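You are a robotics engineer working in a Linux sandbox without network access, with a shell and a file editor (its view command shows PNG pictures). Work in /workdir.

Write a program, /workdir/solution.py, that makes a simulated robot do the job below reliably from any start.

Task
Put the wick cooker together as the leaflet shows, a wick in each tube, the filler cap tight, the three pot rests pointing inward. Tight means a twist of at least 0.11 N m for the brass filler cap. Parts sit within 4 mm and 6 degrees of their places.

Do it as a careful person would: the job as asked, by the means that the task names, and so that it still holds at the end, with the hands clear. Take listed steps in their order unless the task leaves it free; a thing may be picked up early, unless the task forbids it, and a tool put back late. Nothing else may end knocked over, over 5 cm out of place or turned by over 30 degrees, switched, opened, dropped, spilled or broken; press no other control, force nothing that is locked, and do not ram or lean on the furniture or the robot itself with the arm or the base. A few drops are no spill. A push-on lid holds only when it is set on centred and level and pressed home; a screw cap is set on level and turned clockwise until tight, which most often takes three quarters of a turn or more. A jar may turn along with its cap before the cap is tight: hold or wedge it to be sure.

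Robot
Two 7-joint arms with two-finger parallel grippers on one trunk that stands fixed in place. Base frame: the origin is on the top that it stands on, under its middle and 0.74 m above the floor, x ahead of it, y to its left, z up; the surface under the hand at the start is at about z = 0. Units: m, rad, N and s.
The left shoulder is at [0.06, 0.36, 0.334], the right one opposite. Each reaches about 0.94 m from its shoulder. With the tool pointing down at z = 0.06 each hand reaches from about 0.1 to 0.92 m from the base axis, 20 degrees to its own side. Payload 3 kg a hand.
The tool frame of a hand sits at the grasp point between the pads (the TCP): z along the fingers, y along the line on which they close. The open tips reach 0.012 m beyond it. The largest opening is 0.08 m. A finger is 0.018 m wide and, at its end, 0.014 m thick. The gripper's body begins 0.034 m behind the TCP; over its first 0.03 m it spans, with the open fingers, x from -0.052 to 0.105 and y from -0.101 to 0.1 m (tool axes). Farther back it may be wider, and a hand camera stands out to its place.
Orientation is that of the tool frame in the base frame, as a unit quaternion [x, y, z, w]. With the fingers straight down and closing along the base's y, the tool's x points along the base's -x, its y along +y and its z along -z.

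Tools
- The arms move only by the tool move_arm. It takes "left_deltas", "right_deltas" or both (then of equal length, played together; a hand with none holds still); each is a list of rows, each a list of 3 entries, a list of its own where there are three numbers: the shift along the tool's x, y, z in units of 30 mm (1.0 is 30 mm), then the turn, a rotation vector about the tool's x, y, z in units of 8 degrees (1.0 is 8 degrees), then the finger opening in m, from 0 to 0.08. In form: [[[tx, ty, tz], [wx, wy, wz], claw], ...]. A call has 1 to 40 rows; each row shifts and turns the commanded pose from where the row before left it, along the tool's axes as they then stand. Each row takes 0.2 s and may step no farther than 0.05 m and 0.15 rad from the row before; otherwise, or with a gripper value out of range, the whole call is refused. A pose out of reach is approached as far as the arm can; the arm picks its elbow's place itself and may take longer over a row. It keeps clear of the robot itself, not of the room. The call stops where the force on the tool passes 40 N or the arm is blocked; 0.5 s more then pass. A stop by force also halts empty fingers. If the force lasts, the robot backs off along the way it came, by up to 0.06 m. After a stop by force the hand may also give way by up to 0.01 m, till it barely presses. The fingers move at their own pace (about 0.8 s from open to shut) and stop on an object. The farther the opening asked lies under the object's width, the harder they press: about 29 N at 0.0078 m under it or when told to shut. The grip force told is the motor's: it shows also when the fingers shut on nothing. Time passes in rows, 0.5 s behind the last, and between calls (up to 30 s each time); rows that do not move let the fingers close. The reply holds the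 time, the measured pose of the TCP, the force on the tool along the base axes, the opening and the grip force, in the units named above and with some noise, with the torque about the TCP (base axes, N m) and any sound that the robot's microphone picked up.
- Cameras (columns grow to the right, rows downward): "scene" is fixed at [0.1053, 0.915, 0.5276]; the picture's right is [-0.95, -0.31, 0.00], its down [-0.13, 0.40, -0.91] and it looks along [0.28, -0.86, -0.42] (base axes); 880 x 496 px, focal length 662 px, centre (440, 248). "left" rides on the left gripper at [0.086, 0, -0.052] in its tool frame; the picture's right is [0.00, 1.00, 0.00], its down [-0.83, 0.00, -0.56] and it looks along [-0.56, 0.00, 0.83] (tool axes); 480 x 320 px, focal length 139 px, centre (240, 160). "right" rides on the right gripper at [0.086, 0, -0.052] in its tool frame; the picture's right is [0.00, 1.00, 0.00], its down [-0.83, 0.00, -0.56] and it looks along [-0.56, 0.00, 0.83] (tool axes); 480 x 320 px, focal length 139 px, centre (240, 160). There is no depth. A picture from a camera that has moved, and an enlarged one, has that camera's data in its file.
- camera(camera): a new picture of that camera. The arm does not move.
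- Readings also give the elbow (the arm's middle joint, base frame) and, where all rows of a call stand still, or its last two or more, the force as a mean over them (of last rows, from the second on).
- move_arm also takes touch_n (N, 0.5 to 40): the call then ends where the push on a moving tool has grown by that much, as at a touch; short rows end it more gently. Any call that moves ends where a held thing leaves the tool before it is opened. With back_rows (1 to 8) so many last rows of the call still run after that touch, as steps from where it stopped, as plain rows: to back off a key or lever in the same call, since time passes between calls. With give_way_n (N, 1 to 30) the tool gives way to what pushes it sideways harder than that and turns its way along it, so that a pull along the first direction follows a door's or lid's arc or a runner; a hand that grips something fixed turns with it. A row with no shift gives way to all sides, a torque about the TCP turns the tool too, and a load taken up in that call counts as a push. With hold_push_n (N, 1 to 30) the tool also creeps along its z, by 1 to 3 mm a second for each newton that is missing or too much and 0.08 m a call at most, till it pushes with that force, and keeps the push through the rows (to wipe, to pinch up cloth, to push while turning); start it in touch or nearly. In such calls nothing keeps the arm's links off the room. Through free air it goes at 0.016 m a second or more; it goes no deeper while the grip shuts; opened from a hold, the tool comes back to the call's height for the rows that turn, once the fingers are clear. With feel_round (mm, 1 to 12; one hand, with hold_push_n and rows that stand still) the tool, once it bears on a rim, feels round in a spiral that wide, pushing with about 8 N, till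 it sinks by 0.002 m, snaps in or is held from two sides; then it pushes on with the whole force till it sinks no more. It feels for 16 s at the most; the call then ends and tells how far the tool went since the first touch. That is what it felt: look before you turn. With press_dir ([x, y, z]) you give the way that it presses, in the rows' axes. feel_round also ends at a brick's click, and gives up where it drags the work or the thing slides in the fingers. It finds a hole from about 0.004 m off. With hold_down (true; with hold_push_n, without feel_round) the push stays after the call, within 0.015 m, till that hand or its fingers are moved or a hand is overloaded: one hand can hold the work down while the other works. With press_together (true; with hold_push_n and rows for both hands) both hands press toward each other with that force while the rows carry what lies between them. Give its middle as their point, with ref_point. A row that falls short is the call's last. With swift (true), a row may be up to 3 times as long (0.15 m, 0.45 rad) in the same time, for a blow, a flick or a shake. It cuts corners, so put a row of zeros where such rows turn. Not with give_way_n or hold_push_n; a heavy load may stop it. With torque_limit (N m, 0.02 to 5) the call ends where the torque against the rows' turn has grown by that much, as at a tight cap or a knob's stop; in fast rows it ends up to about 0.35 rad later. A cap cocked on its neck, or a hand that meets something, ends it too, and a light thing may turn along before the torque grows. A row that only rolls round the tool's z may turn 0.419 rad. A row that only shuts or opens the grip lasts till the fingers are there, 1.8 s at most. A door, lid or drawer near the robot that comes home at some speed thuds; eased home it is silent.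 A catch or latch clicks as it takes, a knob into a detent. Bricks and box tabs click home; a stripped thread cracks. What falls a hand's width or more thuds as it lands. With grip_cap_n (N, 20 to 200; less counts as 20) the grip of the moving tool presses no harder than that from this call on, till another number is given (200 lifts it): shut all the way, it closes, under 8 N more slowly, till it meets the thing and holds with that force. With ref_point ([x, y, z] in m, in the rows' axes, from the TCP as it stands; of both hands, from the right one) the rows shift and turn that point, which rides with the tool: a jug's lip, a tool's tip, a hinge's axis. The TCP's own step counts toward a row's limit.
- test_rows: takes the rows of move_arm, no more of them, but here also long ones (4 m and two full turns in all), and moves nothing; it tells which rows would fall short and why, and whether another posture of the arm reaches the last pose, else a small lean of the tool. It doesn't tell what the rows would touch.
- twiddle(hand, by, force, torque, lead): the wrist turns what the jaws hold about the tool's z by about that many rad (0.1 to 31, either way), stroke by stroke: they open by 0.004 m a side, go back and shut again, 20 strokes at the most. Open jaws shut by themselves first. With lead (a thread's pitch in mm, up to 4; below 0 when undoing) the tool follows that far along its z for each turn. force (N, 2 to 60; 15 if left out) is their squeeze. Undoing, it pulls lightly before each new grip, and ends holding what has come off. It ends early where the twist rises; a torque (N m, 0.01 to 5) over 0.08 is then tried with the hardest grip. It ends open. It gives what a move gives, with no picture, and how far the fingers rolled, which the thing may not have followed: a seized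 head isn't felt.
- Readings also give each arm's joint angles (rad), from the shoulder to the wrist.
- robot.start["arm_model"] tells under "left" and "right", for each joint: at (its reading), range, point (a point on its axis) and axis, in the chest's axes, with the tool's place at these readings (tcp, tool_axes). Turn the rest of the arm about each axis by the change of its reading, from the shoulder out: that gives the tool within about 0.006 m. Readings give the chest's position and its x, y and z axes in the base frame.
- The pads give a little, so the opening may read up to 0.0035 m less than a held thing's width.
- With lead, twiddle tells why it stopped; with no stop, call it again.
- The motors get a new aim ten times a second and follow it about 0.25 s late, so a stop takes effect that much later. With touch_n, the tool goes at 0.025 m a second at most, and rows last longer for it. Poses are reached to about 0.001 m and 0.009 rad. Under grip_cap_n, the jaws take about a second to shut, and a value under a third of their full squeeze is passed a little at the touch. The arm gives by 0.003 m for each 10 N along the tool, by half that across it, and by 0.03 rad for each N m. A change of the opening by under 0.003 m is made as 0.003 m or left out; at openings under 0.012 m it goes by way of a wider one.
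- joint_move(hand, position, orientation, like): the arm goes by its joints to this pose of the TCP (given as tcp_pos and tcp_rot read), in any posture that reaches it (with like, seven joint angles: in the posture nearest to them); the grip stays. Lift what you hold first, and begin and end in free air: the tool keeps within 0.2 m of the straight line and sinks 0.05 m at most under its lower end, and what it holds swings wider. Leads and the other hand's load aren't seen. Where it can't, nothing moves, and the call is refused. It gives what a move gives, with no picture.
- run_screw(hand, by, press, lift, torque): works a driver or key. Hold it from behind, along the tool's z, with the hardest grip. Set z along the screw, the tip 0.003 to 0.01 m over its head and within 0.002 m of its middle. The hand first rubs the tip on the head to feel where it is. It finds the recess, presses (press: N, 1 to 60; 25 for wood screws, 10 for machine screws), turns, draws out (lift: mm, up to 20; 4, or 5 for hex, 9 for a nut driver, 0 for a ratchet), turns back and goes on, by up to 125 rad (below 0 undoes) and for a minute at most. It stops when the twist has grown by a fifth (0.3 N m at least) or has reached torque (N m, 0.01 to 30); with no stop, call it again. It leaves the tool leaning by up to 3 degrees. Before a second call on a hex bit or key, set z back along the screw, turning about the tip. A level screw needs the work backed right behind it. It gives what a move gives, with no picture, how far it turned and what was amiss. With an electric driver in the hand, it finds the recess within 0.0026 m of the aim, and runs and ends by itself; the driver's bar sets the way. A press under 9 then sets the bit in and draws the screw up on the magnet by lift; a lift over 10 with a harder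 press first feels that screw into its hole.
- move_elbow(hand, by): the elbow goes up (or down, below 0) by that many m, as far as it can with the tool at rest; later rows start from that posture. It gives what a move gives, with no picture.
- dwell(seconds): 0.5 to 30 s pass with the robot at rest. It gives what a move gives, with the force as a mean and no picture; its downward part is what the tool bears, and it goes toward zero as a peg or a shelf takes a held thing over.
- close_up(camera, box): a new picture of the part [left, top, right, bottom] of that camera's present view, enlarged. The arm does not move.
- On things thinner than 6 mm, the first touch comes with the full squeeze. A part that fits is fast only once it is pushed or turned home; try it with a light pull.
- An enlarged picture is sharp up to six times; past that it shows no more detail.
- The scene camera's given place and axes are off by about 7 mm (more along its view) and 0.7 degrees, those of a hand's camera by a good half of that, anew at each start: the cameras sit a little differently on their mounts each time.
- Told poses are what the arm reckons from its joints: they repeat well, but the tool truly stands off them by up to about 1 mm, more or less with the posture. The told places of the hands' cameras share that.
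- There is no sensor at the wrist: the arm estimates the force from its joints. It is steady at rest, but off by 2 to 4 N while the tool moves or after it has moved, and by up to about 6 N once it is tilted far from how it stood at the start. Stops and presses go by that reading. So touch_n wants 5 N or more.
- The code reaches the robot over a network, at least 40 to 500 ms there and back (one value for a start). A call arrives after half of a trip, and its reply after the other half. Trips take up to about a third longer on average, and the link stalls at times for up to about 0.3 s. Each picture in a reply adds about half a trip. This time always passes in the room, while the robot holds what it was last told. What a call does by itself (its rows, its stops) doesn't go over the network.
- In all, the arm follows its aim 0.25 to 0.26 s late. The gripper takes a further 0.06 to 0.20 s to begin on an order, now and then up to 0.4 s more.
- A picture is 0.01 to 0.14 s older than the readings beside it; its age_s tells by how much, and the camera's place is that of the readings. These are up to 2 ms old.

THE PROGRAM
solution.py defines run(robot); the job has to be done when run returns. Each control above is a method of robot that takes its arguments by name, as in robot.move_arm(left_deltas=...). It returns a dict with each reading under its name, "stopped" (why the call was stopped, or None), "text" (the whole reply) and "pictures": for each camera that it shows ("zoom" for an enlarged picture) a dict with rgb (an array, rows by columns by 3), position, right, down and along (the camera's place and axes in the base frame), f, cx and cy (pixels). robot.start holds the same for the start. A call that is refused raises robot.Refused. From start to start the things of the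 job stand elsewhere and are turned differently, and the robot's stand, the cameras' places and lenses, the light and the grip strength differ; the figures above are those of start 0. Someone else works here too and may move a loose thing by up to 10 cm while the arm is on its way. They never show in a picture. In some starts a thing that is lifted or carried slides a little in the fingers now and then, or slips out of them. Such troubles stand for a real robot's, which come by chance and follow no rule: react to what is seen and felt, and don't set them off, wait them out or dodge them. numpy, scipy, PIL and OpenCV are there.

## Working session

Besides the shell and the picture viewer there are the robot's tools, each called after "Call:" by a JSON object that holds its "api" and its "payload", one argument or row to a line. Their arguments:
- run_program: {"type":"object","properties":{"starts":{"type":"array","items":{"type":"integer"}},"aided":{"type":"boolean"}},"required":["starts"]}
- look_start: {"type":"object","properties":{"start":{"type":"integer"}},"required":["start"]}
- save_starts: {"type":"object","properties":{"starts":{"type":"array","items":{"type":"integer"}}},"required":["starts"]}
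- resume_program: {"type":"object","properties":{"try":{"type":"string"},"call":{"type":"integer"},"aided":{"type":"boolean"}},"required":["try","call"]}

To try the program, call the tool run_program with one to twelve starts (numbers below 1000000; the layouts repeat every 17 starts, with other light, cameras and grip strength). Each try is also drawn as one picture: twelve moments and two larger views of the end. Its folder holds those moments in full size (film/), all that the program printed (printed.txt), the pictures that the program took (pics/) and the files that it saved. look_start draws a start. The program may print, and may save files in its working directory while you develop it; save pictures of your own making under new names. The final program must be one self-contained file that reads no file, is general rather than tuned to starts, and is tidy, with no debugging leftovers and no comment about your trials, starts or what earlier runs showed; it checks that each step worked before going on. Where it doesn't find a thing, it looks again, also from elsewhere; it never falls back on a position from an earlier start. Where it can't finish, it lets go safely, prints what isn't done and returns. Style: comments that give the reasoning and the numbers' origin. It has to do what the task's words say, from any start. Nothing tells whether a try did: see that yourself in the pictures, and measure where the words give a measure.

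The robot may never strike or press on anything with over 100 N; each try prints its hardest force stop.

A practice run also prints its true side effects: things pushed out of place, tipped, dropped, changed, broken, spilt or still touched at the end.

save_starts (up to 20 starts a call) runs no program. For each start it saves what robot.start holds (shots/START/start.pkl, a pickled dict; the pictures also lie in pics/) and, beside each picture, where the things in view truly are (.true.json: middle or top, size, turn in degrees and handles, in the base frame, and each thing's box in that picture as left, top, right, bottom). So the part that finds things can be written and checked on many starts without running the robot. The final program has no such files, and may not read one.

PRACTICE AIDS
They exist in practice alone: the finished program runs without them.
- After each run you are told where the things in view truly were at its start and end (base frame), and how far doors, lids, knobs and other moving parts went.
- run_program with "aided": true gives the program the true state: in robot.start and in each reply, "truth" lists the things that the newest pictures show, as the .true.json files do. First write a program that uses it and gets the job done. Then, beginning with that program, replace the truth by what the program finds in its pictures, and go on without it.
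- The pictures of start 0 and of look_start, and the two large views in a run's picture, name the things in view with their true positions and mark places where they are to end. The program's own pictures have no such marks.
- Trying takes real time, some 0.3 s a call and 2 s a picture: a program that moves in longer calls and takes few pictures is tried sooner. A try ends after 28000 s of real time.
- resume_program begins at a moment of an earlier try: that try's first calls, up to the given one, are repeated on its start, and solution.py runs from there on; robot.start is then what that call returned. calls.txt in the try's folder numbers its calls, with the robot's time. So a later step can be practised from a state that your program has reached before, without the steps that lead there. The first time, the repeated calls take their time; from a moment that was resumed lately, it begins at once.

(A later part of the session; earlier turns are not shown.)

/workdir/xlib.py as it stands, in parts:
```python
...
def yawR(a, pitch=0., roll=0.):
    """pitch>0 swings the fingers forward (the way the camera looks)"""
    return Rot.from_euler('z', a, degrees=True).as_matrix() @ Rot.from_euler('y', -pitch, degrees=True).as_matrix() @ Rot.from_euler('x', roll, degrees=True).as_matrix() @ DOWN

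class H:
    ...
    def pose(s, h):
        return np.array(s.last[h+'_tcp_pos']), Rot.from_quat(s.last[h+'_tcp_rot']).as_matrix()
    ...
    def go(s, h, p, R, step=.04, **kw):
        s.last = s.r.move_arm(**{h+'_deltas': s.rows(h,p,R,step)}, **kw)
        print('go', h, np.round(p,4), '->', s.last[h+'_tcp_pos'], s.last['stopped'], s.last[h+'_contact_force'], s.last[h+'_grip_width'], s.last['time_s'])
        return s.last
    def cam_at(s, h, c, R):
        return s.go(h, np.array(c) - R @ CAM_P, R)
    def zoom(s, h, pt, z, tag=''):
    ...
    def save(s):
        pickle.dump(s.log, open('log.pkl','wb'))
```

View /workdir/v/a.png

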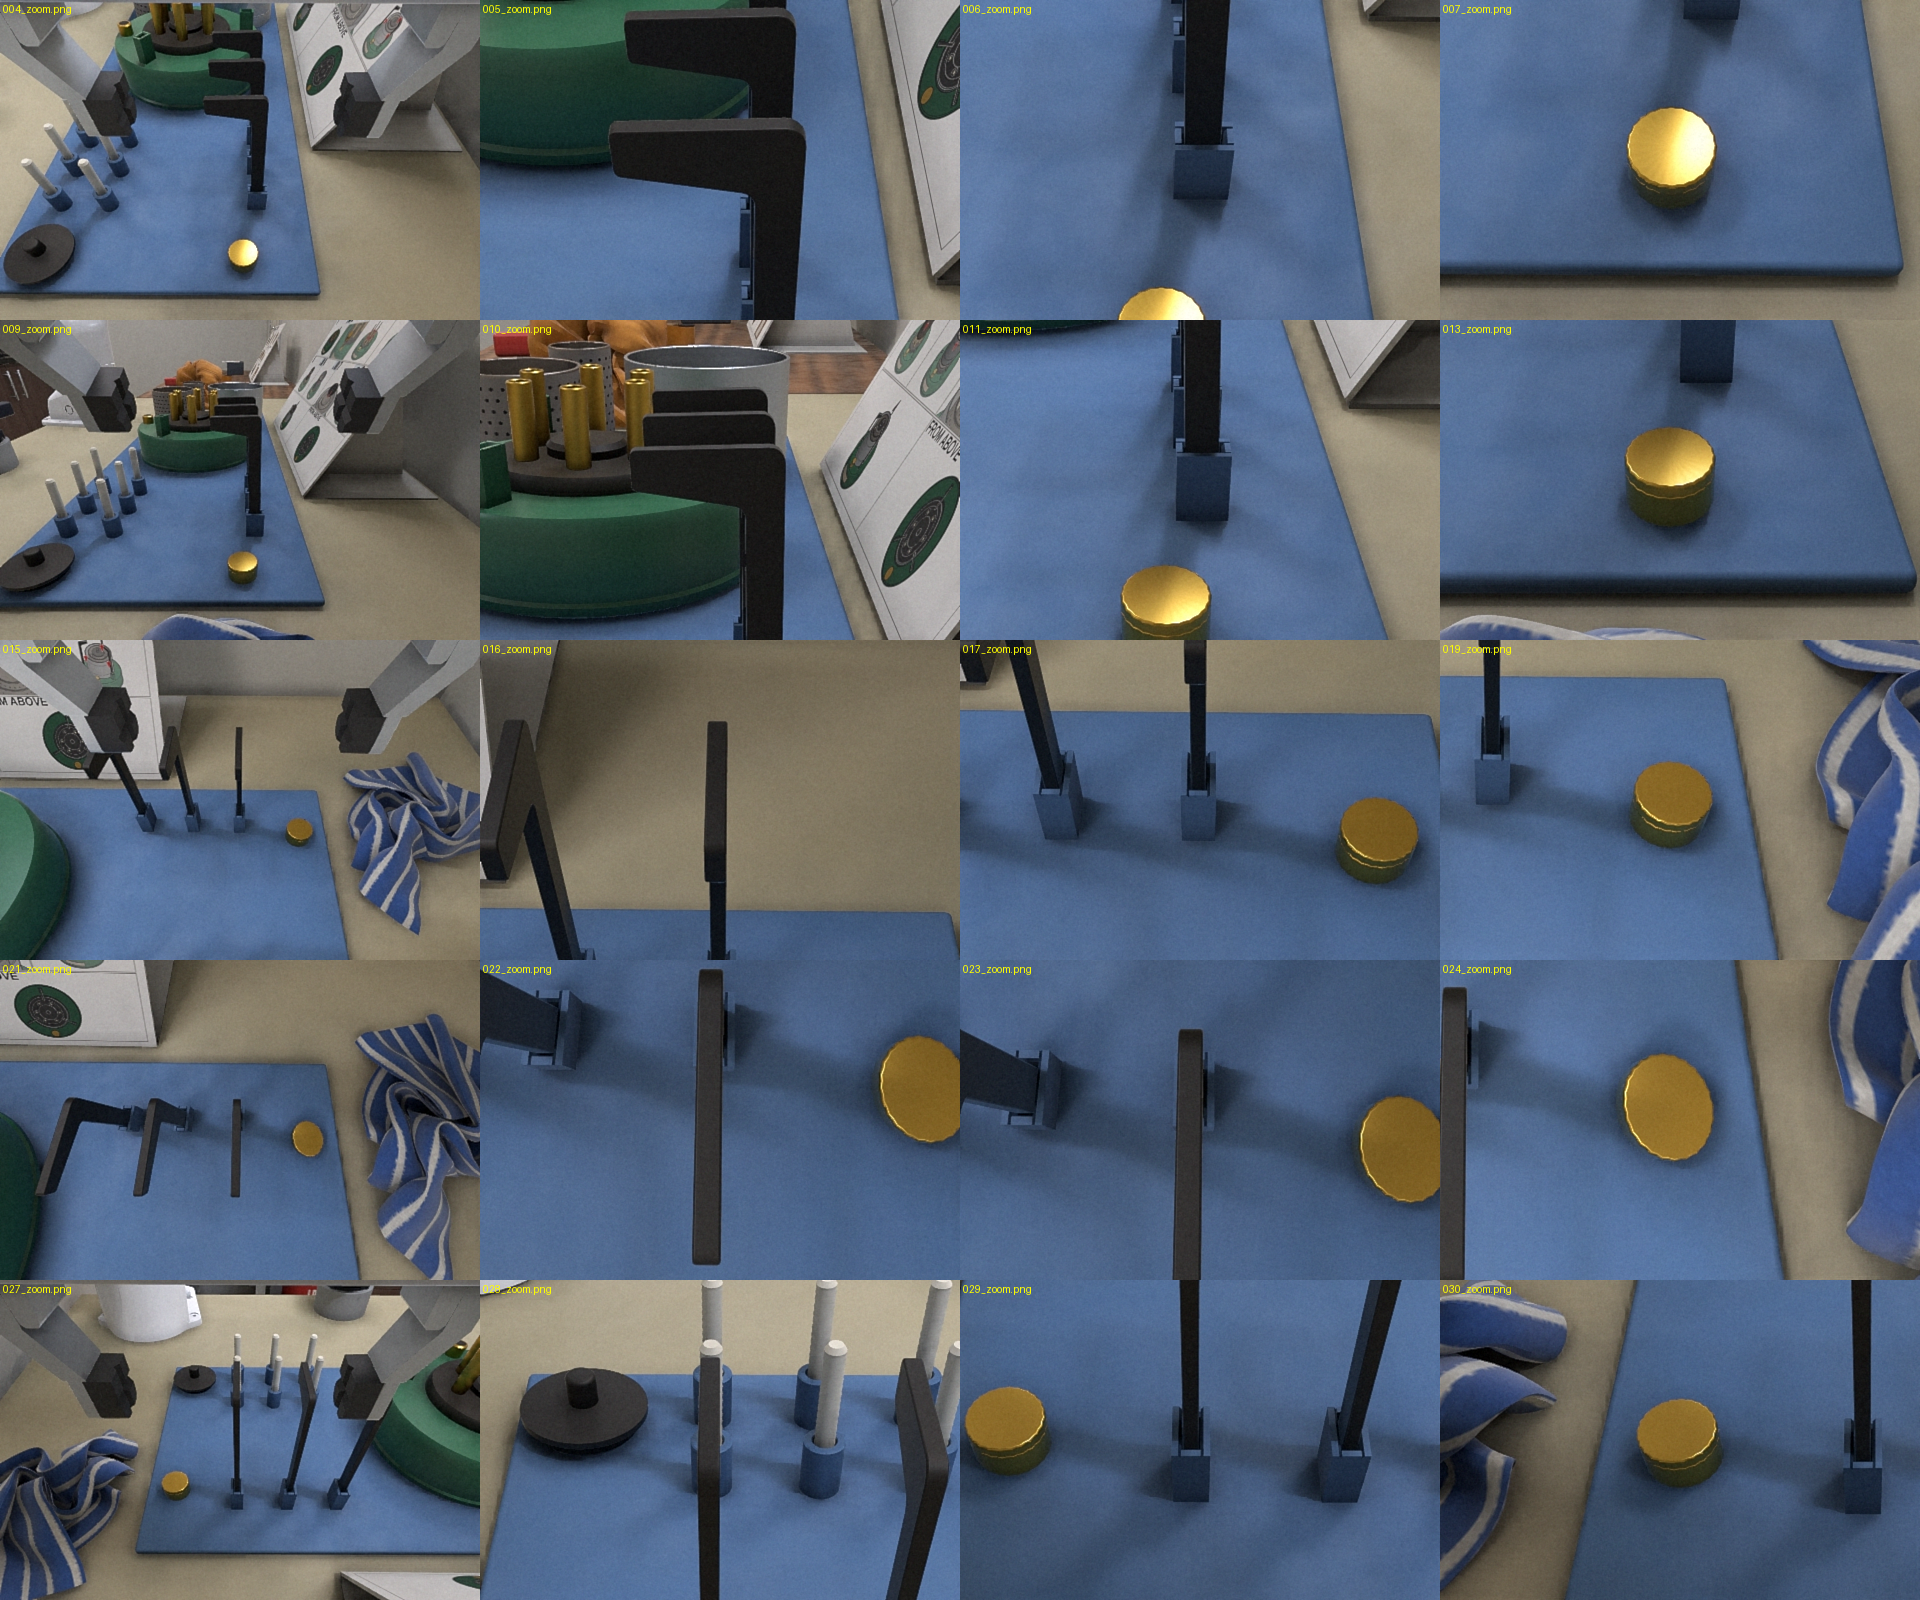

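View /workdir/v/b.png

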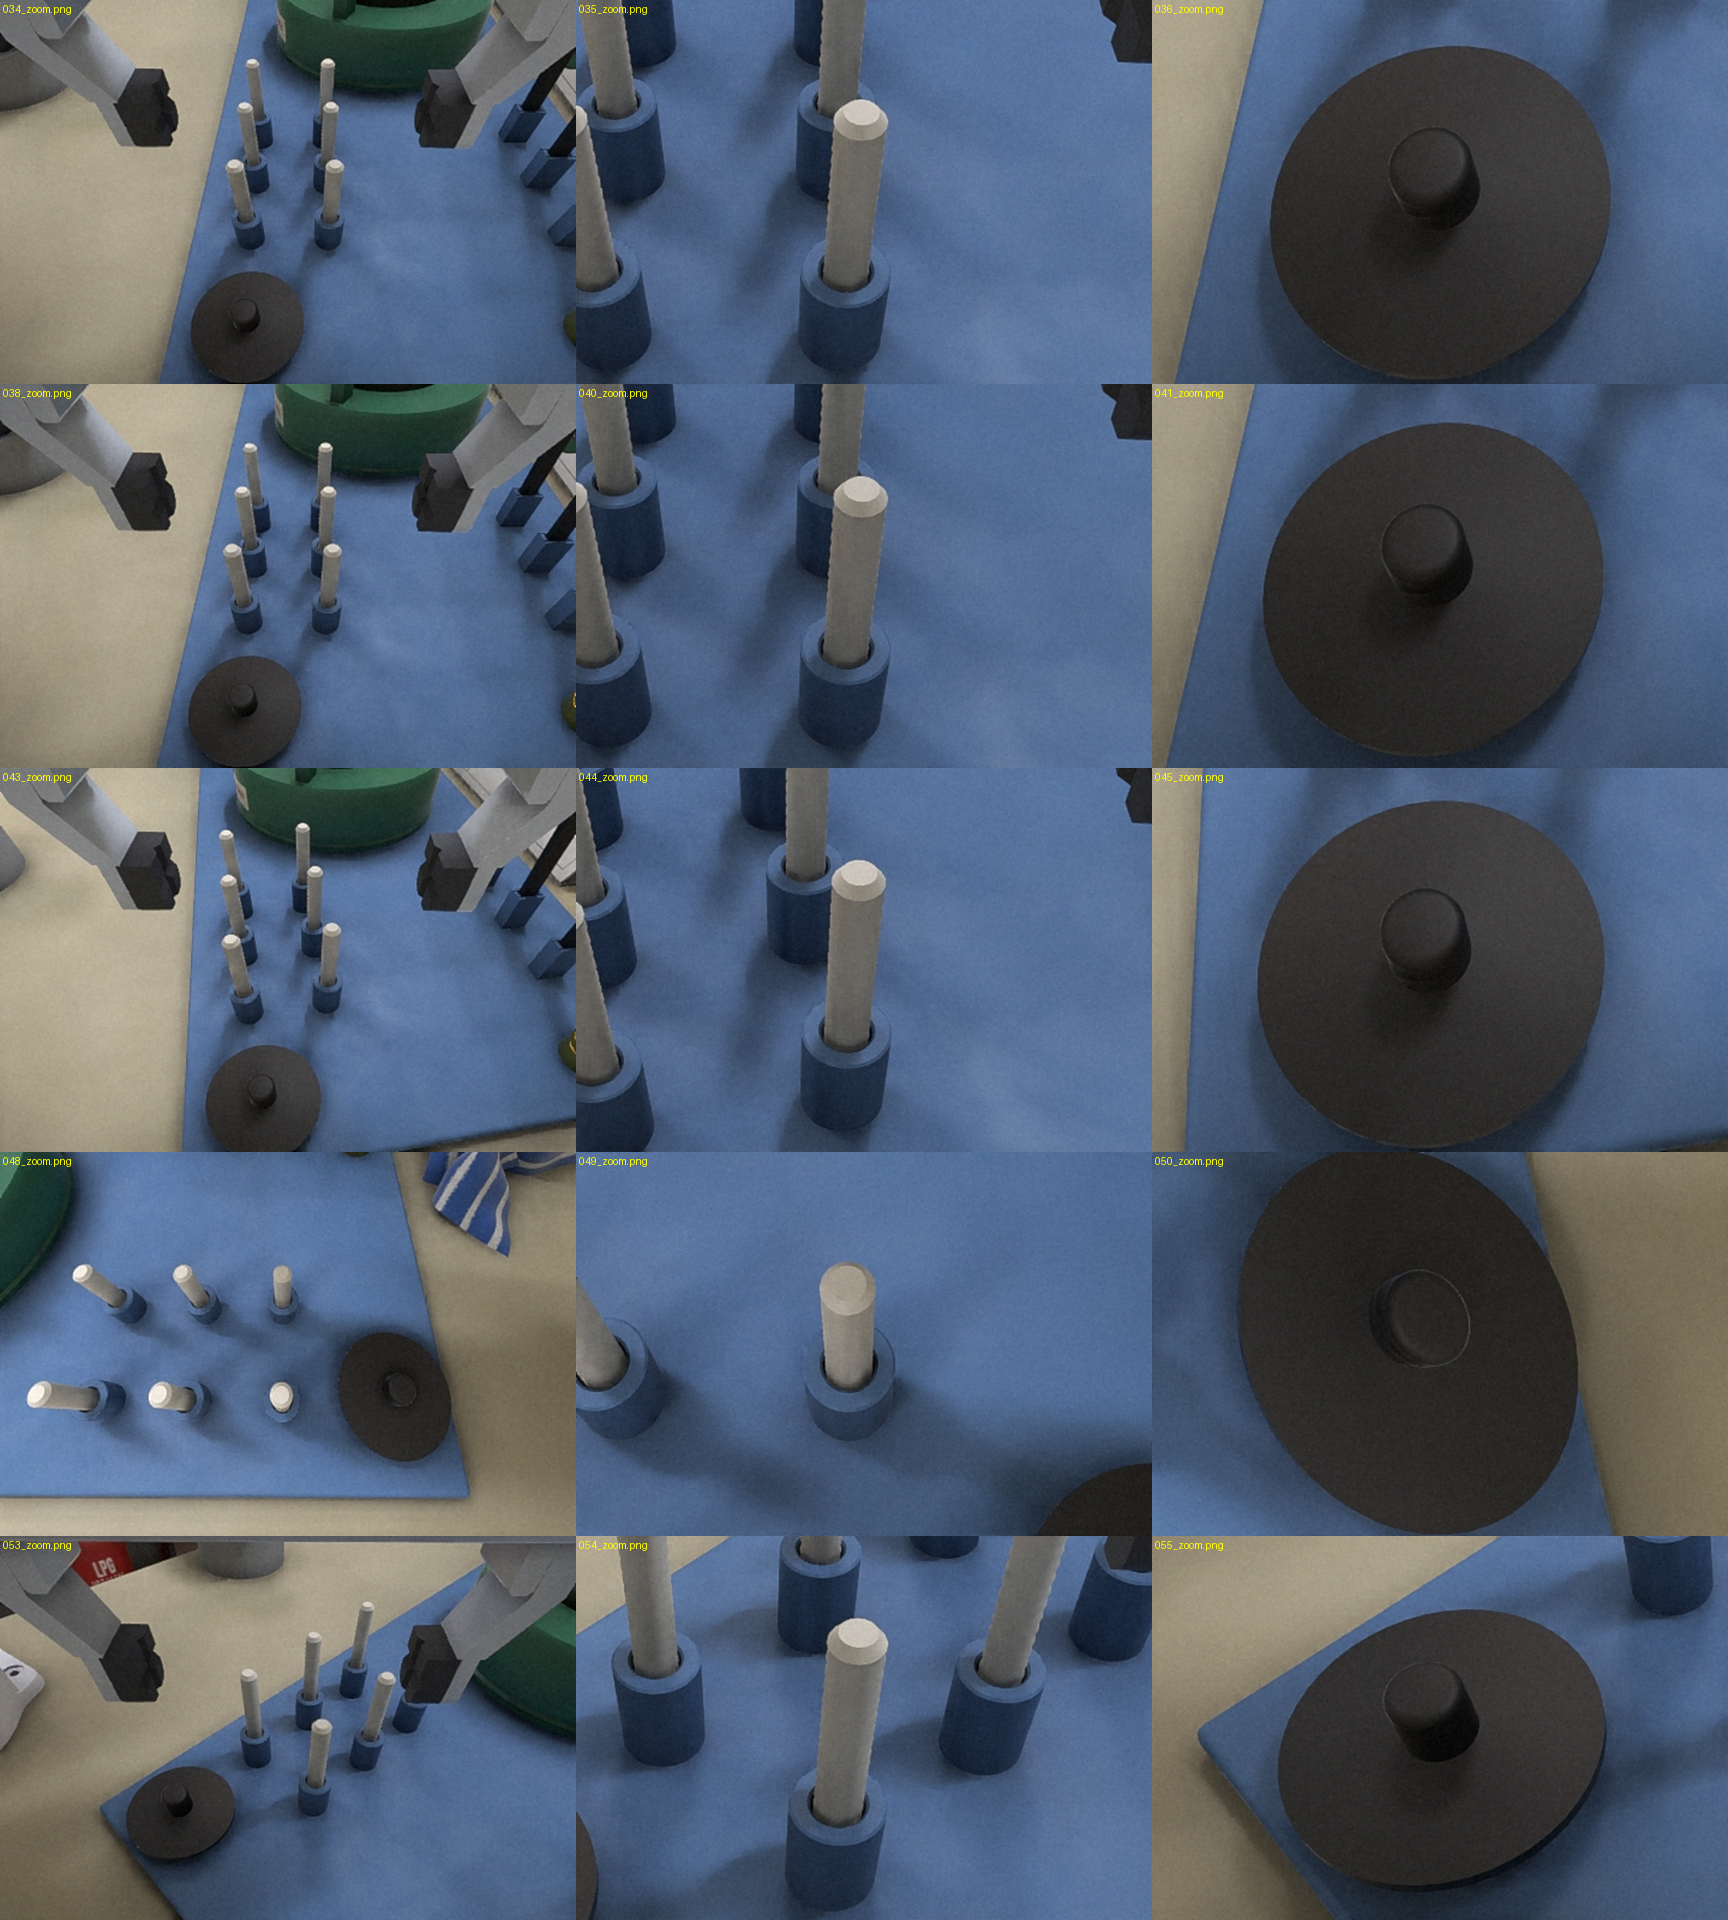

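View /workdir/v/c.png

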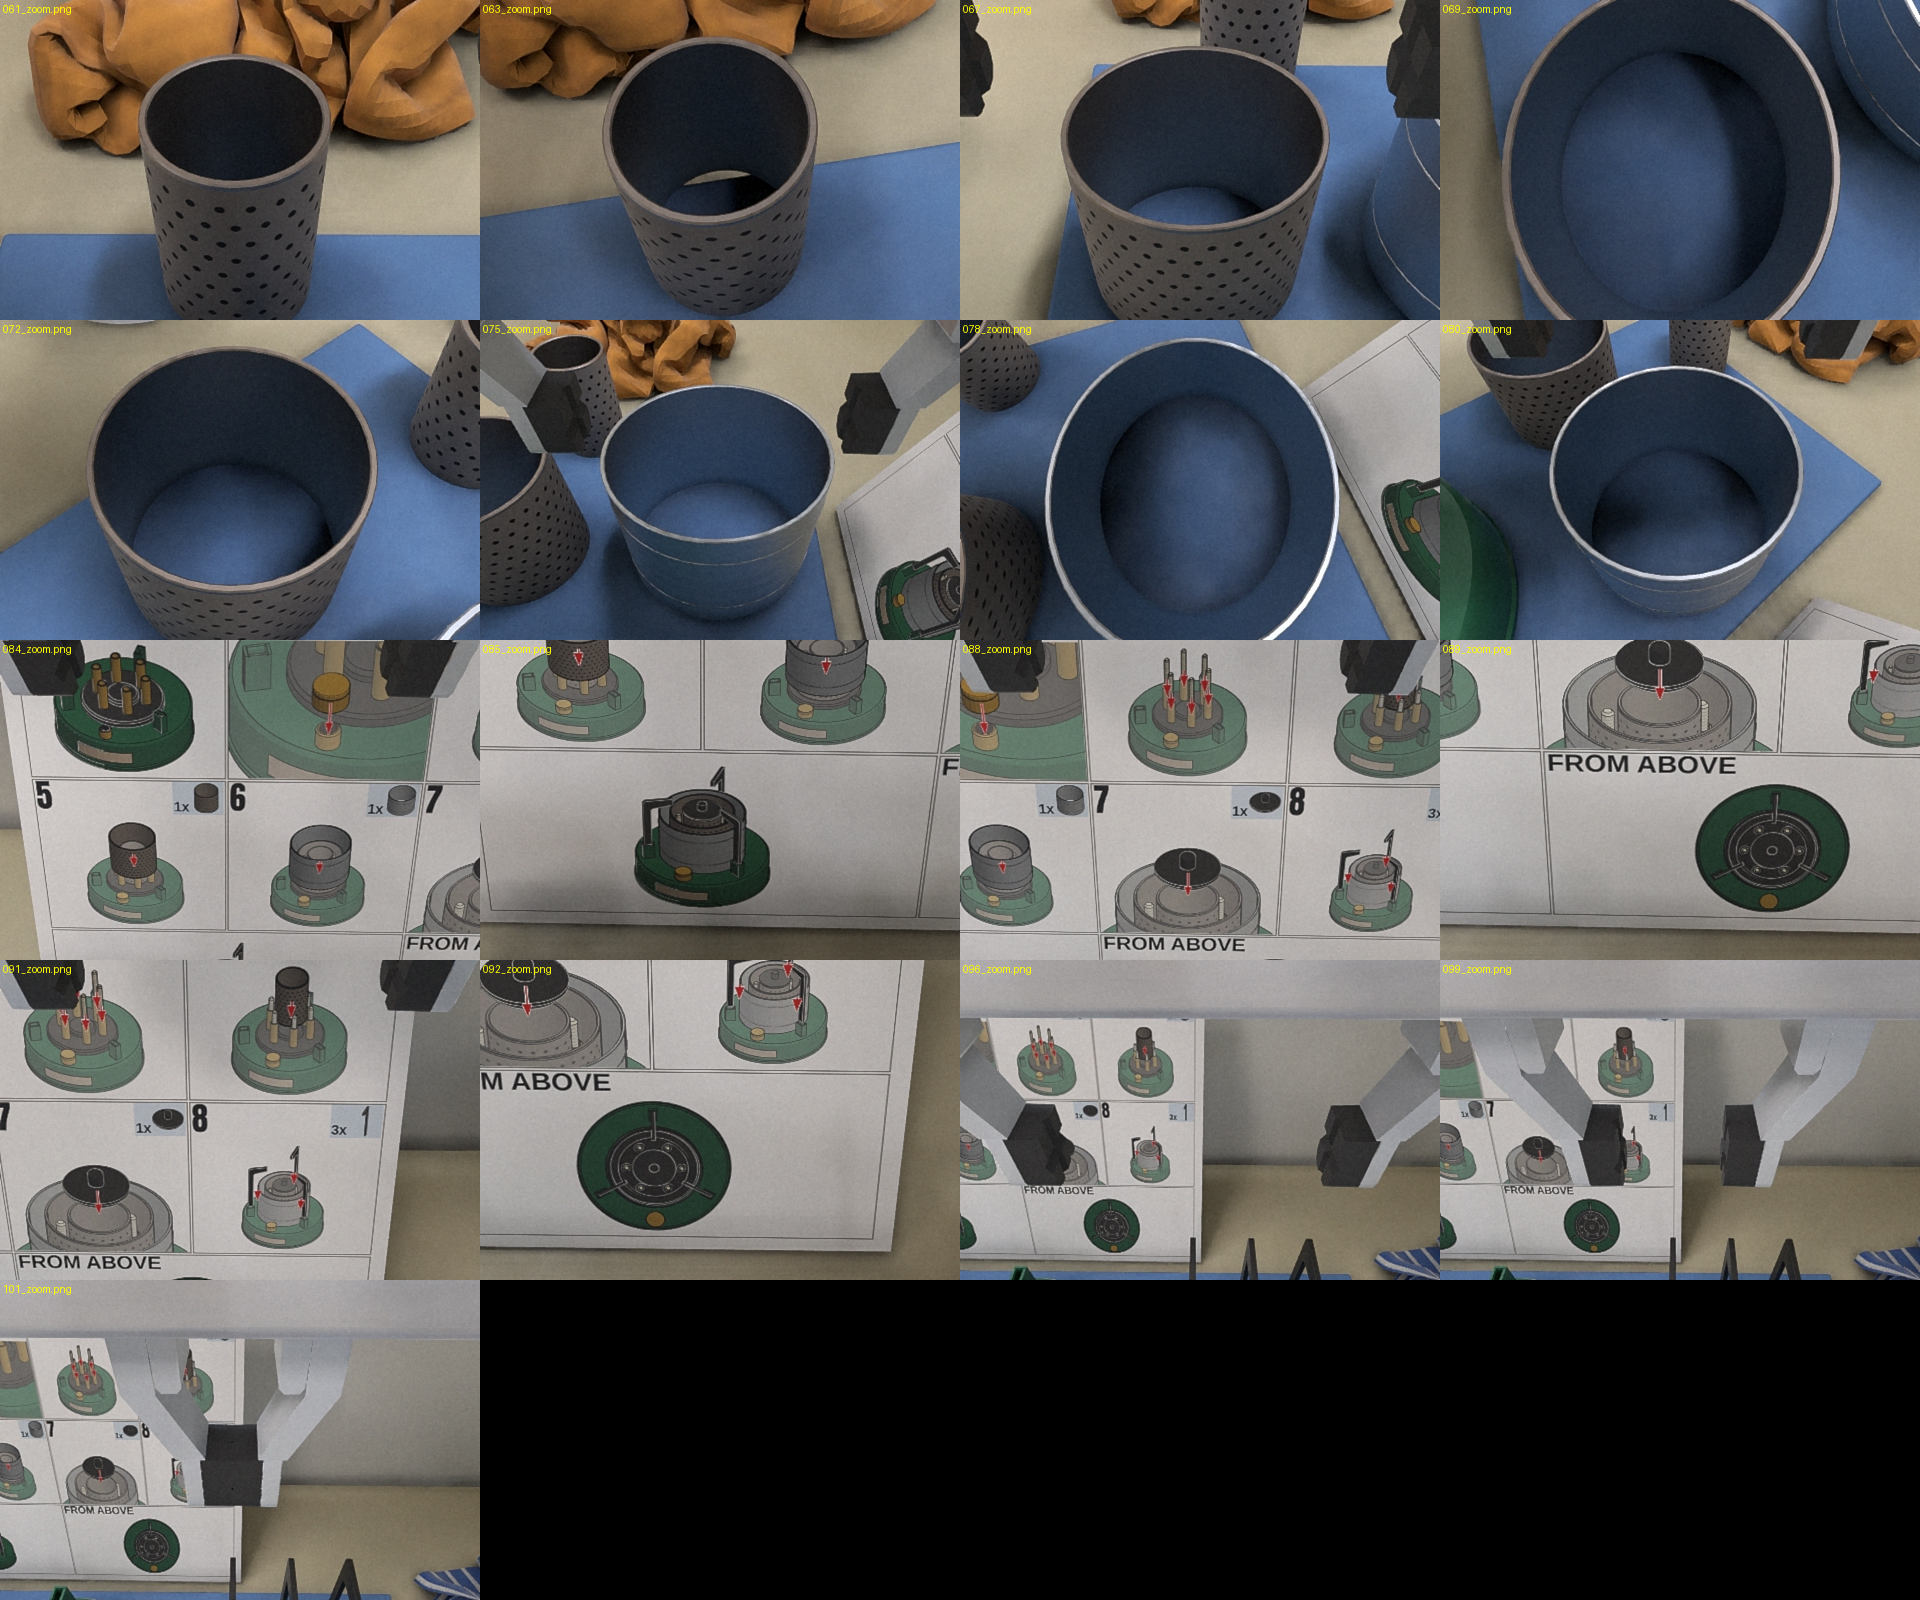

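```bash
cd /workdir; cat xlib.py > solution.py; cat >> solution.py <<'EOF'

def longrows(p0,R0,poses,g=0.03):
    rows=[]
    for p,R in poses:
        rows.append([list(R0.T@(np.array(p)-p0)/.03), list(Rot.from_matrix(R0.T@R).as_rotvec()/np.radians(8)), g]); p0,R0=np.array(p),R
    return rows
def run(robot):
    h = H(robot)
    h.go('left', [0.40, 0.42, 0.38], yawR(0))
    h.go('right', [0.40, -0.25, 0.30], yawR(0))
    p0,R0=h.pose('right')
    for tgt in ([0.252,-0.248,0.06],[0.252,-0.352,0.06],[0.196,-0.246,0.06]):
      for yaw,pitch in ((0,0),(90,0),(170,0),(20,-25),(170,25),(20,-35)):
        t=time.time()
        r=robot.test_rows(right_deltas=longrows(p0,R0,[([0.4,-0.25,0.25],yawR(yaw,pitch)),(np.array(tgt)+[0,0,.08],yawR(yaw,pitch)),(tgt,yawR(yaw,pitch))]))
        print(tgt,yaw,pitch,r['text'],{k:v for k,v in r.items() if k not in('text','truth')})
    for tgt in ([0.252,-0.248,0.06],[0.252,-0.448,0.06],[0.096,0.218,0.08],[0.069,0.141,0.08],[0.194,0.398,0.08],[0.204,0.378,0.08]):
      for hand in ('left','right'):
        p0,R0=h.pose(hand)
        yaw=-60 if hand=='left' else 60
        r=robot.test_rows(**{hand+'_deltas':longrows(p0,R0,[([0.4,0,0.25],yawR(yaw)),(np.array(tgt)+[0,0,.15],yawR(yaw)),(tgt,yawR(yaw))])})
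        print(tgt,hand,r['text'])
    r=robot.joint_move(hand='right',position=[0.252,-0.352,0.16],orientation=list(Rot.from_matrix(yawR(90)).as_quat()))
    print(r['text'])
    robot.camera(camera='scene')
EOF
```

```text
(no output)
```

Call:
{"api": "run_program", "payload": {
  "starts": [0]
}}

```text
start 0: the program ran to its end; ended at 21 s after 34 calls; force stops 0; side effects: none; picture: runs/005_start0/film.png
truly, at the start (base frame, m): green fuel tank middle [0.362, 0.068, 0.062], turned -90.0 degrees; cotton wick middle [0.252, -0.102, 0.041], turned -90.0 degrees; cotton wick middle [0.252, -0.15, 0.041], turned -90.0 degrees; cotton wick middle [0.252, -0.198, 0.041], turned -90.0 degrees; cotton wick middle [0.302, -0.102, 0.041], turned -90.0 degrees; cotton wick middle [0.302, -0.15, 0.041], turned -90.0 degrees; cotton wick middle [0.302, -0.198, 0.041], turned -90.0 degrees; narrow burner sleeve middle [0.311, 0.404, 0.051], turned -13.0 degrees; wide burner sleeve middle [0.281, 0.271, 0.051], turned 110.0 degrees; wind shield middle [0.432, 0.278, 0.054], turned -90.0 degrees; flame spreader middle [0.257, -0.258, 0.021], turned -87.0 degrees; iron pot rest middle [0.438, -0.097, 0.072], turned 0.0 degrees; iron pot rest middle [0.438, -0.147, 0.072], turned 0.0 degrees; iron pot rest middle [0.439, -0.197, 0.072], turned 0.0 degrees; brass filler cap middle [0.443, -0.26, 0.016], turned 75.0 degrees; leaflet middle [0.627, 0.105, 0.133], turned -90.0 degrees
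truly, at the end (base frame, m): green fuel tank middle [0.362, 0.068, 0.062], turned -90.0 degrees; cotton wick middle [0.252, -0.102, 0.041], turned -90.0 degrees; cotton wick middle [0.252, -0.15, 0.041], turned -90.0 degrees; cotton wick middle [0.252, -0.198, 0.041], turned -90.0 degrees; cotton wick middle [0.302, -0.102, 0.041], turned -90.0 degrees; cotton wick middle [0.302, -0.15, 0.041], turned -90.0 degrees; cotton wick middle [0.302, -0.198, 0.041], turned -90.0 degrees; narrow burner sleeve middle [0.311, 0.404, 0.051], turned -13.0 degrees; wide burner sleeve middle [0.281, 0.271, 0.051], turned 110.0 degrees; wind shield middle [0.432, 0.278, 0.054], turned -90.0 degrees; flame spreader middle [0.257, -0.258, 0.021], turned -87.0 degrees; iron pot rest middle [0.438, -0.097, 0.072], turned 0.0 degrees; iron pot rest middle [0.438, -0.147, 0.072], turned 0.0 degrees; iron pot rest middle [0.439, -0.197, 0.072], turned 0.0 degrees; brass filler cap middle [0.443, -0.26, 0.016], turned 75.0 degrees; blue napkin middle [0.461, -0.388, 0.018], its own corners [[0.342, -0.361, 0.001], [0.454, -0.332, 0.001], [0.538, -0.33, 0.001], [0.454, -0.503, 0.001]], 26% lying open
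st pose from here)
[0.252, -0.448, 0.06] right right hand would fall short: row 2, 3 (row 2: the arm would meet the robot's body; short by 0.138 m and 0.0 rad; another posture of the arm reaches the last pose)
[0.096, 0.218, 0.08] left left hand would fall short: row 2, 3 (row 2: joint 2, 4 at its end (1 is at the shoulder); short by 0.095 m and 0.0 rad; no clear posture reaches the last pose from here; it does with the tool turned by [0.454, 0.262, 0.0] rad about the base axes)
[0.096, 0.218, 0.08] right right hand would fall short: row 2, 3 (row 2: the arm would meet the other arm; short by 0.094 m and 0.0 rad; no clear posture reaches the last pose from here; it does with the tool turned by [0.262, 0.454, 0.0] rad about the base axes)
[0.069, 0.141, 0.08] left left hand would fall short: row 2, 3 (row 2: joint 2, 4 at its end (1 is at the shoulder); short by 0.022 m and 0.0 rad; another posture of the arm reaches the last pose)
[0.069, 0.141, 0.08] right every row is in reach
[0.194, 0.398, 0.08] left left hand would fall short: row 2, 3 (row 2: joint 2, 4 at its end (1 is at the shoulder); short by 0.151 m and 0.0 rad; no clear posture reaches the last pose from here)
[0.194, 0.398, 0.08] right right hand would fall short: row 2, 3 (row 2: the arm would meet the other arm; short by 0.07 m and 0.0 rad; no clear posture reaches the last pose from here)
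[0.204, 0.378, 0.08] left left hand would fall short: row 2, 3 (row 2: joint 2, 4 at its end (1 is at the shoulder); short by 0.131 m and 0.0 rad; no clear posture reaches the last pose from here)
[0.204, 0.378, 0.08] right right hand would fall short: row 2, 3 (row 2: the arm would meet the other arm; short by 0.049 m and 0.0 rad; no clear posture reaches the last pose from here)
time_s: 20.1
left_tcp_pos: [0.4, 0.42, 0.38]
left_tcp_rot: [-0.001, 1.0, 0.0, 0.0]
left_contact_force: [-0.1, -0.3, -0.8]
left_ft_torque: [0.02, -0.24, -0.03]
left_grip_width: 0.0799
left_gripper_force: 0.1
left_joint angles: [0.019, -0.684, -0.164, 2.571, -0.108, 1.25, -0.072]
left_elbow: [-0.0759, 0.376, 0.6299]
right_tcp_pos: [0.2518, -0.3524, 0.1603]
right_tcp_rot: [0.707, -0.707, 0.0, 0.0]
right_contact_force: [-0.1, 0.9, 0.7]
right_ft_torque: [-0.1, -0.12, 0.21]
right_grip_width: 0.0799
right_gripper_force: 0.0
right_joint angles: [-0.976, -0.344, 0.819, 2.861, -2.669, -0.572, 0.977]
right_elbow: [0.08, -0.282, 0.6511]
chest position: [-0.0, 0.0, 0.334]
chest axes: [[1.0, -0.0001, 0.0], [0.0001, 1.0, 0.0], [0.0, 0.0, 1.0]]
```

```bash
cd /workdir; cat runs/005_start0/printed.txt | cut -c1-700
```

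```text
go left [0.4  0.42 0.38] -> [0.3999, 0.4201, 0.3799] None [-0.7, 0.5, -0.6] 0.0799 2.5
go right [ 0.4  -0.25  0.3 ] -> [0.3995, -0.25, 0.3003] None [0.5, -0.7, 1.9] 0.0799 4.5
[0.252, -0.248, 0.06] 0 0 right hand would fall short: row 2, 3 (row 2: joint 2, 4 at its end (1 is at the shoulder); short by 0.044 m and 0.0 rad; another posture of the arm reaches the last pose) {'stopped': None, 'right hand would fall short': 'row 2, 3 (row 2: joint 2, 4 at its end (1 is at the shoulder); short by 0.044 m and 0.0 rad; another posture of the arm reaches the last pose)', 'pictures': {}}
[0.252, -0.248, 0.06] 90 0 right hand would fall short: row 2, 3 (row 2: joint 2, 4 at its end (1 is at the shoulder); short by 0.044 m and 0.0 rad; another posture of the arm reaches the last pose) {'stopped': None, 'right hand would fall short': 'row 2, 3 (row 2: joint 2, 4 at its end (1 is at the shoulder); short by 0.044 m and 0.0 rad; another posture of the arm reaches the last pose)', 'pictures': {}}
[0.252, -0.248, 0.06] 170 0 right hand would fall short: row 2, 3 (row 2: joint 2, 4 at its end (1 is at the shoulder); short by 0.044 m and 0.0 rad; another posture of the arm reaches the last pose) {'stopped': None, 'right hand would fall short': 'row 2, 3 (row 2: joint 2, 4 at its end (1 is at the shoulder); short by 0.044 m and 0.0 rad; another posture of the arm reaches the last pose)', 'pictures': {}}
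[0.252, -0.248, 0.06] 20 -25 every row is in reach {'stopped': None, 'every row is in reach': '', 'pictures': {}}
[0.252, -0.248, 0.06] 170 25 every row is in reach {'stopped': None, 'every row is in reach': '', 'pictures': {}}
[0.252, -0.248, 0.06] 20 -35 every row is in reach {'stopped': None, 'every row is in reach': '', 'pictures': {}}
[0.252, -0.352, 0.06] 0 0 right hand would fall short: row 2, 3 (row 2: the arm would meet the robot's body; short by 0.082 m and 0.0 rad; no clear posture reaches the last pose from here; it does with the tool turned by [0.0, 0.262, 0.0] rad about the base axes) {'stopped': None, 'right hand would fall short': "row 2, 3 (row 2: the arm would meet the robot's body; short by 0.082 m and 0.0 rad; no clear posture reaches the last pose from here; it does with the tool turned by [0.0, 0.262, 0.0] rad about the base axes)", 'pictures': {}}
[0.252, -0.352, 0.06] 90 0 right hand would fall short: row 2, 3 (row 2: the arm would meet the robot's body; short by 0.092 m and 0.0 rad; no clear posture reaches the last pose from here; it does with the tool turned by [0.0, 0.262, 0.0] rad about the base axes) {'stopped': None, 'right hand would fall short': "row 2, 3 (row 2: the arm would meet the robot's body; short by 0.092 m and 0.0 rad; no clear posture reaches the last pose from here; it does with the tool turned by [0.0, 0.262, 0.0] rad about the base axes)", 'pictures': {}}
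[0.252, -0.352, 0.06] 170 0 right hand would fall short: row 2, 3 (row 2: the arm would meet the robot's body; short by 0.092 m and 0.0 rad; another posture of the arm reaches the last pose) {'stopped': None, 'right hand would fall short': "row 2, 3 (row 2: the arm would meet the robot's body; short by 0.092 m and 0.0 rad; another posture of the arm reaches the last pose)", 'pictures': {}}
[0.252, -0.352, 0.06] 20 -25 every row is in reach {'stopped': None, 'every row is in reach': '', 'pictures': {}}
[0.252, -0.352, 0.06] 170 25 every row is in reach {'stopped': None, 'every row is in reach': '', 'pictures': {}}
[0.252, -0.352, 0.06] 20 -35 every row is in reach {'stopped': None, 'every row is in reach': '', 'pictures': {}}
[0.196, -0.246, 0.06] 0 0 right hand would fall short: row 2, 3 (row 2: joint 2, 4 at its end (1 is at the shoulder); short by 0.097 m and 0.0 rad; another posture of the arm reaches the last pose) {'stopped': None, 'right hand would fall short': 'row 2, 3 (row 2: joint 2, 4 at its end (1 is at the shoulder); short by 0.097 m and 0.0 rad; another posture of the arm reaches the last pose)', 'pictures': {}}
[0.196, -0.246, 0.06] 90 0 right hand would fall short: row 2, 3 (row 2: the arm would meet the robot's body; short by 0.113 m and 0.0 rad; no clear posture reaches the last pose from here; it does with the tool turned by [-0.192, -0.192, 0.0] rad about the base axes) {'stopped': None, 'right hand would fall short': "row 2, 3 (row 2: the arm would meet the robot's body; short by 0.113 m and 0.0 rad; no clear posture reaches the last pose from here; it does with the tool turned by [-0.192, -0.192, 0.0] rad about the base axes)", 'pictures': {}}
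[0.196, -0.246, 0.06] 170 0 right hand would fall short: row 2, 3 (row 2: the arm would meet the robot's body; short by 0.113 m and 0.0 rad; another posture of the arm reaches the last pose) {'stopped': None, 'right hand would fall short': "row 2, 3 (row 2: the arm would meet the robot's body; short by 0.113 m and 0.0 rad; another posture of the arm reaches the last pose)", 'pictures': {}}
[0.196, -0.246, 0.06] 20 -25 every row is in reach {'stopped': None, 'every row is in reach': '', 'pictures': {}}
[0.196, -0.246, 0.06] 170 25 right hand would fall short: row 3 (row 3: joint 2, 4 at its end (1 is at the shoulder); short by 0.08 m and 0.0 rad; another posture of the arm reaches the last pose) {'stopped': None, 'right hand would fall short': 'row 3 (row 3: joint 2, 4 at its end (1 is at the shoulder); short by 0.08 m and 0.0 rad; another posture of the arm reaches the last pose)', 'pictures': {}}
[0.196, -0.246, 0.06] 20 -35 every row is in reach {'stopped': None, 'every row is in reach': '', 'pictures': {}}
[0.252, -0.248, 0.06] left left hand would fall short: row 2, 3 (row 2: the arm would meet the other arm; short by 0.164 m and 0.0 rad; another posture of the arm reaches the last pose)
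[0.252, -0.248, 0.06] right right hand would fall short: row 2, 3 (row 2: joint 2, 4 at its end (1 is at the shoulder); short by 0.018 m and 0.0 rad; another posture of the arm reaches the last pose)
[0.252, -0.448, 0.06] left left hand would fall short: row 2, 3 (row 2: the arm would meet the other arm; short by 0.352 m and 0.0 rad; no clear posture reaches the last pose from here)
[0.252, -0.448, 0.06] right right hand would fall short: row 2, 3 (row 2: the arm would meet the robot's body; short by 0.138 m and 0.0 rad; another posture of the arm reaches the last pose)
[0.096, 0.218, 0.08] left left hand would fall short: row 2, 3 (row 2: joint 2, 4 at its end (1 is at the shoulder); short by 0.095 m and 0.0 rad; no clear posture reaches the last pose from here; it does with the tool turned by [0.454, 0.262, 0.0] rad about the base axes)
[0.096, 0.218, 0.08] right right hand would fall short: row 2, 3 (row 2: the arm would meet the other arm; short by 0.094 m and 0.0 rad; no clear posture reaches the last pose from here; it does with the tool turned by [0.262, 0.454, 0.0] rad about the base axes)
[0.069, 0.141, 0.08] left left hand would fall short: row 2, 3 (row 2: joint 2, 4 at its end (1 is at the shoulder); short by 0.022 m and 0.0 rad; another posture of the arm reaches the last pose)
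[0.069, 0.141, 0.08] right every row is in reach
[0.194, 0.398, 0.08] left left hand would fall short: row 2, 3 (row 2: joint 2, 4 at its end (1 is at the shoulder); short by 0.151 m and 0.0 rad; no clear posture reaches the last pose from here)
[0.194, 0.398, 0.08] right right hand would fall short: row 2, 3 (row 2: the arm would meet the other arm; short by 0.07 m and 0.0 rad; no clear posture reaches the last pose from here)
[0.204, 0.378, 0.08] left left hand would fall short: row 2, 3 (row 2: joint 2, 4 at its end (1 is at the shoulder); short by 0.131 m and 0.0 rad; no clear posture reaches the last pose from here)
[0.204, 0.378, 0.08] right right hand would fall short: row 2, 3 (row 2: the arm would meet the other arm; short by 0.049 m and 0.0 rad; no clear posture reaches the last pose from here)
time_s: 20.1
left_tcp_pos: [0.4, 0.42, 0.38]
left_tcp_rot: [-0.001, 1.0, 0.0, 0.0]
left_contact_force: [-0.1, -0.3, -0.8]
left_ft_torque: [0.02, -0.24, -0.03]
left_grip_width: 0.0799
left_gripper_force: 0.1
left_joint angles: [0.019, -0.684, -0.164, 2.571, -0.108, 1.25, -0.072]
left_elbow: [-0.0759, 0.376, 0.6299]
right_tcp_pos: [0.2518, -0.3524, 0.1603]
right_tcp_rot: [0.707, -0.707, 0.0, 0.0]
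right_contact_force: [-0.1, 0.9, 0.7]
right_ft_torque: [-0.1, -0.12, 0.21]
right_grip_width: 0.0799
right_gripper_force: 0.0
right_joint angles: [-0.976, -0.344, 0.819, 2.861, -2.669, -0.572, 0.977]
right_elbow: [0.08, -0.282, 0.6511]
chest position: [-0.0, 0.0, 0.334]
chest axes: [[1.0, -0.0001, 0.0], [0.0001, 1.0, 0.0], [0.0, 0.0, 1.0]]
```

```bash
cd /workdir; cat xlib.py > solution.py; cat >> solution.py <<'EOF'

def view(h, hand, T, yaw, pitch, off, dist):
    a = np.radians(yaw); o = np.radians(off)
    c = np.array(T) + dist*np.array([-np.sin(o)*np.cos(a), -np.sin(o)*np.sin(a), np.cos(o)])
    h.cam_at(hand, c, yawR(yaw, pitch))
def run(robot):
    h = H(robot)
    h.go('right', [0.42, -0.3, 0.33], yawR(0))
    T = np.array([0.362,0.068,0.10])
    for yaw, pitch, off, dist in [(0,0,30,.2),(-60,0,10,.2),(-120,0,40,.22),(-170,-15,15,.22),(-90,15,45,.24)]:
        view(h,'left',T,yaw,pitch,off,dist)
        h.zoom('left', T+[0,0,.01], 4, 'tubes')
    h.cam_at('left',[0.42,0.30,0.36],yawR(-90,35))
    h.go('right', [0.42, -0.2, 0.30], yawR(0))
    for yaw in (0,90,180):
        h.go('right', [0.42, -0.2, 0.30], yawR(yaw))
        p,R=h.pose('right')
        h.zoom('left', p+[0,0,.1], 2.5, 'hand'); h.log[-1]['other']=(p,R)
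        h.zoom('left', p+[0,0,.04], 6, 'hand'); h.log[-1]['other']=(p,R)
    h.go('right', [0.42, -0.2, 0.35], yawR(90))
    h.go('right', [0.42, -0.3, 0.35], yawR(0))
    # surroundings
    for yaw,c in ((-90,[0.35,0.25,0.5]),(-170,[0.42,0.1,0.45]),(-90,[0.35,0.1,0.5]),(0,[0.25,0.1,0.5]),(60,[0.35,0.3,0.5])):
        h.cam_at('left',c,yawR(yaw,0))
        r=robot.camera(camera='left'); h.log.append(dict(tag='room',pic=r['pictures']['left']))
    h.save()
EOF
```

```text
(no output)
```

Call:
{"api": "run_program", "payload": {
  "starts": [0],
  "aided": true
}}

```text
start 0: the program ran to its end; ended at 58 s after 34 calls; force stops 0; side effects: none; picture: runs/006_start0/film.png
truly, at the start (base frame, m): green fuel tank middle [0.362, 0.068, 0.062], turned -90.0 degrees; cotton wick middle [0.252, -0.102, 0.041], turned -90.0 degrees; cotton wick middle [0.252, -0.15, 0.041], turned -90.0 degrees; cotton wick middle [0.252, -0.198, 0.041], turned -90.0 degrees; cotton wick middle [0.302, -0.102, 0.041], turned -90.0 degrees; cotton wick middle [0.302, -0.15, 0.041], turned -90.0 degrees; cotton wick middle [0.302, -0.198, 0.041], turned -90.0 degrees; narrow burner sleeve middle [0.311, 0.404, 0.051], turned -13.0 degrees; wide burner sleeve middle [0.281, 0.271, 0.051], turned 110.0 degrees; wind shield middle [0.432, 0.278, 0.054], turned -90.0 degrees; flame spreader middle [0.257, -0.258, 0.021], turned -87.0 degrees; iron pot rest middle [0.438, -0.097, 0.072], turned 0.0 degrees; iron pot rest middle [0.438, -0.147, 0.072], turned 0.0 degrees; iron pot rest middle [0.439, -0.197, 0.072], turned 0.0 degrees; brass filler cap middle [0.443, -0.26, 0.016], turned 75.0 degrees; leaflet middle [0.627, 0.105, 0.133], turned -90.0 degrees
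truly, at the end (base frame, m): green fuel tank middle [0.362, 0.068, 0.062], turned -90.0 degrees; cotton wick middle [0.252, -0.102, 0.041], turned -90.0 degrees; cotton wick middle [0.252, -0.15, 0.041], turned -90.0 degrees; cotton wick middle [0.252, -0.198, 0.041], turned -90.0 degrees; cotton wick middle [0.302, -0.102, 0.041], turned -90.0 degrees; cotton wick middle [0.302, -0.15, 0.041], turned -90.0 degrees; cotton wick middle [0.302, -0.198, 0.041], turned -90.0 degrees; narrow burner sleeve middle [0.311, 0.404, 0.051], turned -13.0 degrees; wide burner sleeve middle [0.281, 0.271, 0.051], turned 110.0 degrees; wind shield middle [0.432, 0.278, 0.054], turned -90.0 degrees; flame spreader middle [0.257, -0.258, 0.021], turned -87.0 degrees; iron pot rest middle [0.438, -0.097, 0.072], turned 0.0 degrees; iron pot rest middle [0.438, -0.147, 0.072], turned 0.0 degrees; iron pot rest middle [0.439, -0.197, 0.072], turned 0.0 degrees; brass filler cap middle [0.443, -0.26, 0.016], turned 75.0 degrees; blue napkin middle [0.461, -0.388, 0.018], its own corners [[0.342, -0.361, 0.001], [0.454, -0.332, 0.001], [0.538, -0.33, 0.001], [0.454, -0.503, 0.001]], 26% lying open
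go right [ 0.42 -0.3   0.33] -> [0.4204, -0.3003, 0.3303] None [0.2, 0.4, 2.6] 0.0799 2.4
go left [0.348  0.068  0.2212] -> [0.3473, 0.0682, 0.2212] None [-0.1, 0.4, -0.6] 0.0799 5.1
go left [0.3876 0.0236 0.245 ] -> [0.3882, 0.0229, 0.2441] None [-0.3, -0.4, -0.9] 0.0799 8.2
go left [0.3897 0.116  0.2165] -> [0.3891, 0.1165, 0.2163] None [0.3, -0.3, -0.8] 0.0799 11.3
go left [0.3495 0.0658 0.24  ] -> [0.3495, 0.0656, 0.2404] None [0.3, -0.4, -2.0] 0.0799 14.2
go left [0.362  0.1412 0.2417] -> [0.3622, 0.1408, 0.2415] None [0.1, -1.4, -0.4] 0.0799 18.0
go left [0.42   0.1997 0.3667] -> [0.4206, 0.2006, 0.3674] None [-1.1, -1.6, 0.1] 0.0799 20.2
go right [ 0.42 -0.2   0.3 ] -> [0.4197, -0.2, 0.2996] None [0.8, -0.6, 1.1] 0.0799 22.6
go right [ 0.42 -0.2   0.3 ] -> [0.4201, -0.201, 0.3006] None [0.5, -0.2, 1.4] 0.0799 23.6
go right [ 0.42 -0.2   0.3 ] -> [0.4199, -0.2, 0.3002] None [-1.2, -0.1, 1.7] 0.0799 28.1
go right [ 0.42 -0.2   0.3 ] -> [0.4196, -0.2, 0.3003] None [-0.2, 0.8, 0.8] 0.0799 32.6
go right [ 0.42 -0.2   0.35] -> [0.4196, -0.1997, 0.3496] None [0.1, 1.2, 0.8] 0.0799 37.2
go right [ 0.42 -0.3   0.35] -> [0.4205, -0.2989, 0.349] None [-0.7, 1.4, 2.0] 0.0799 41.4
go left [0.35  0.164 0.448] -> [0.3498, 0.1636, 0.4489] None [0.8, 1.0, -1.4] 0.0799 43.2
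go left [0.3353 0.0851 0.398 ] -> [0.3345, 0.0848, 0.3982] None [0.3, -0.8, -0.4] 0.0799 46.9
go left [0.35  0.014 0.448] -> [0.3506, 0.0139, 0.4475] None [0.0, 0.2, -0.8] 0.0799 50.6
go left [0.336 0.1   0.448] -> [0.3356, 0.1, 0.4476] None [-0.3, -1.2, 0.0] 0.0799 54.6
go left [0.393  0.3745 0.448 ] -> [0.3942, 0.3748, 0.4488] None [0.1, -0.6, -0.5] 0.0799 57.9
```

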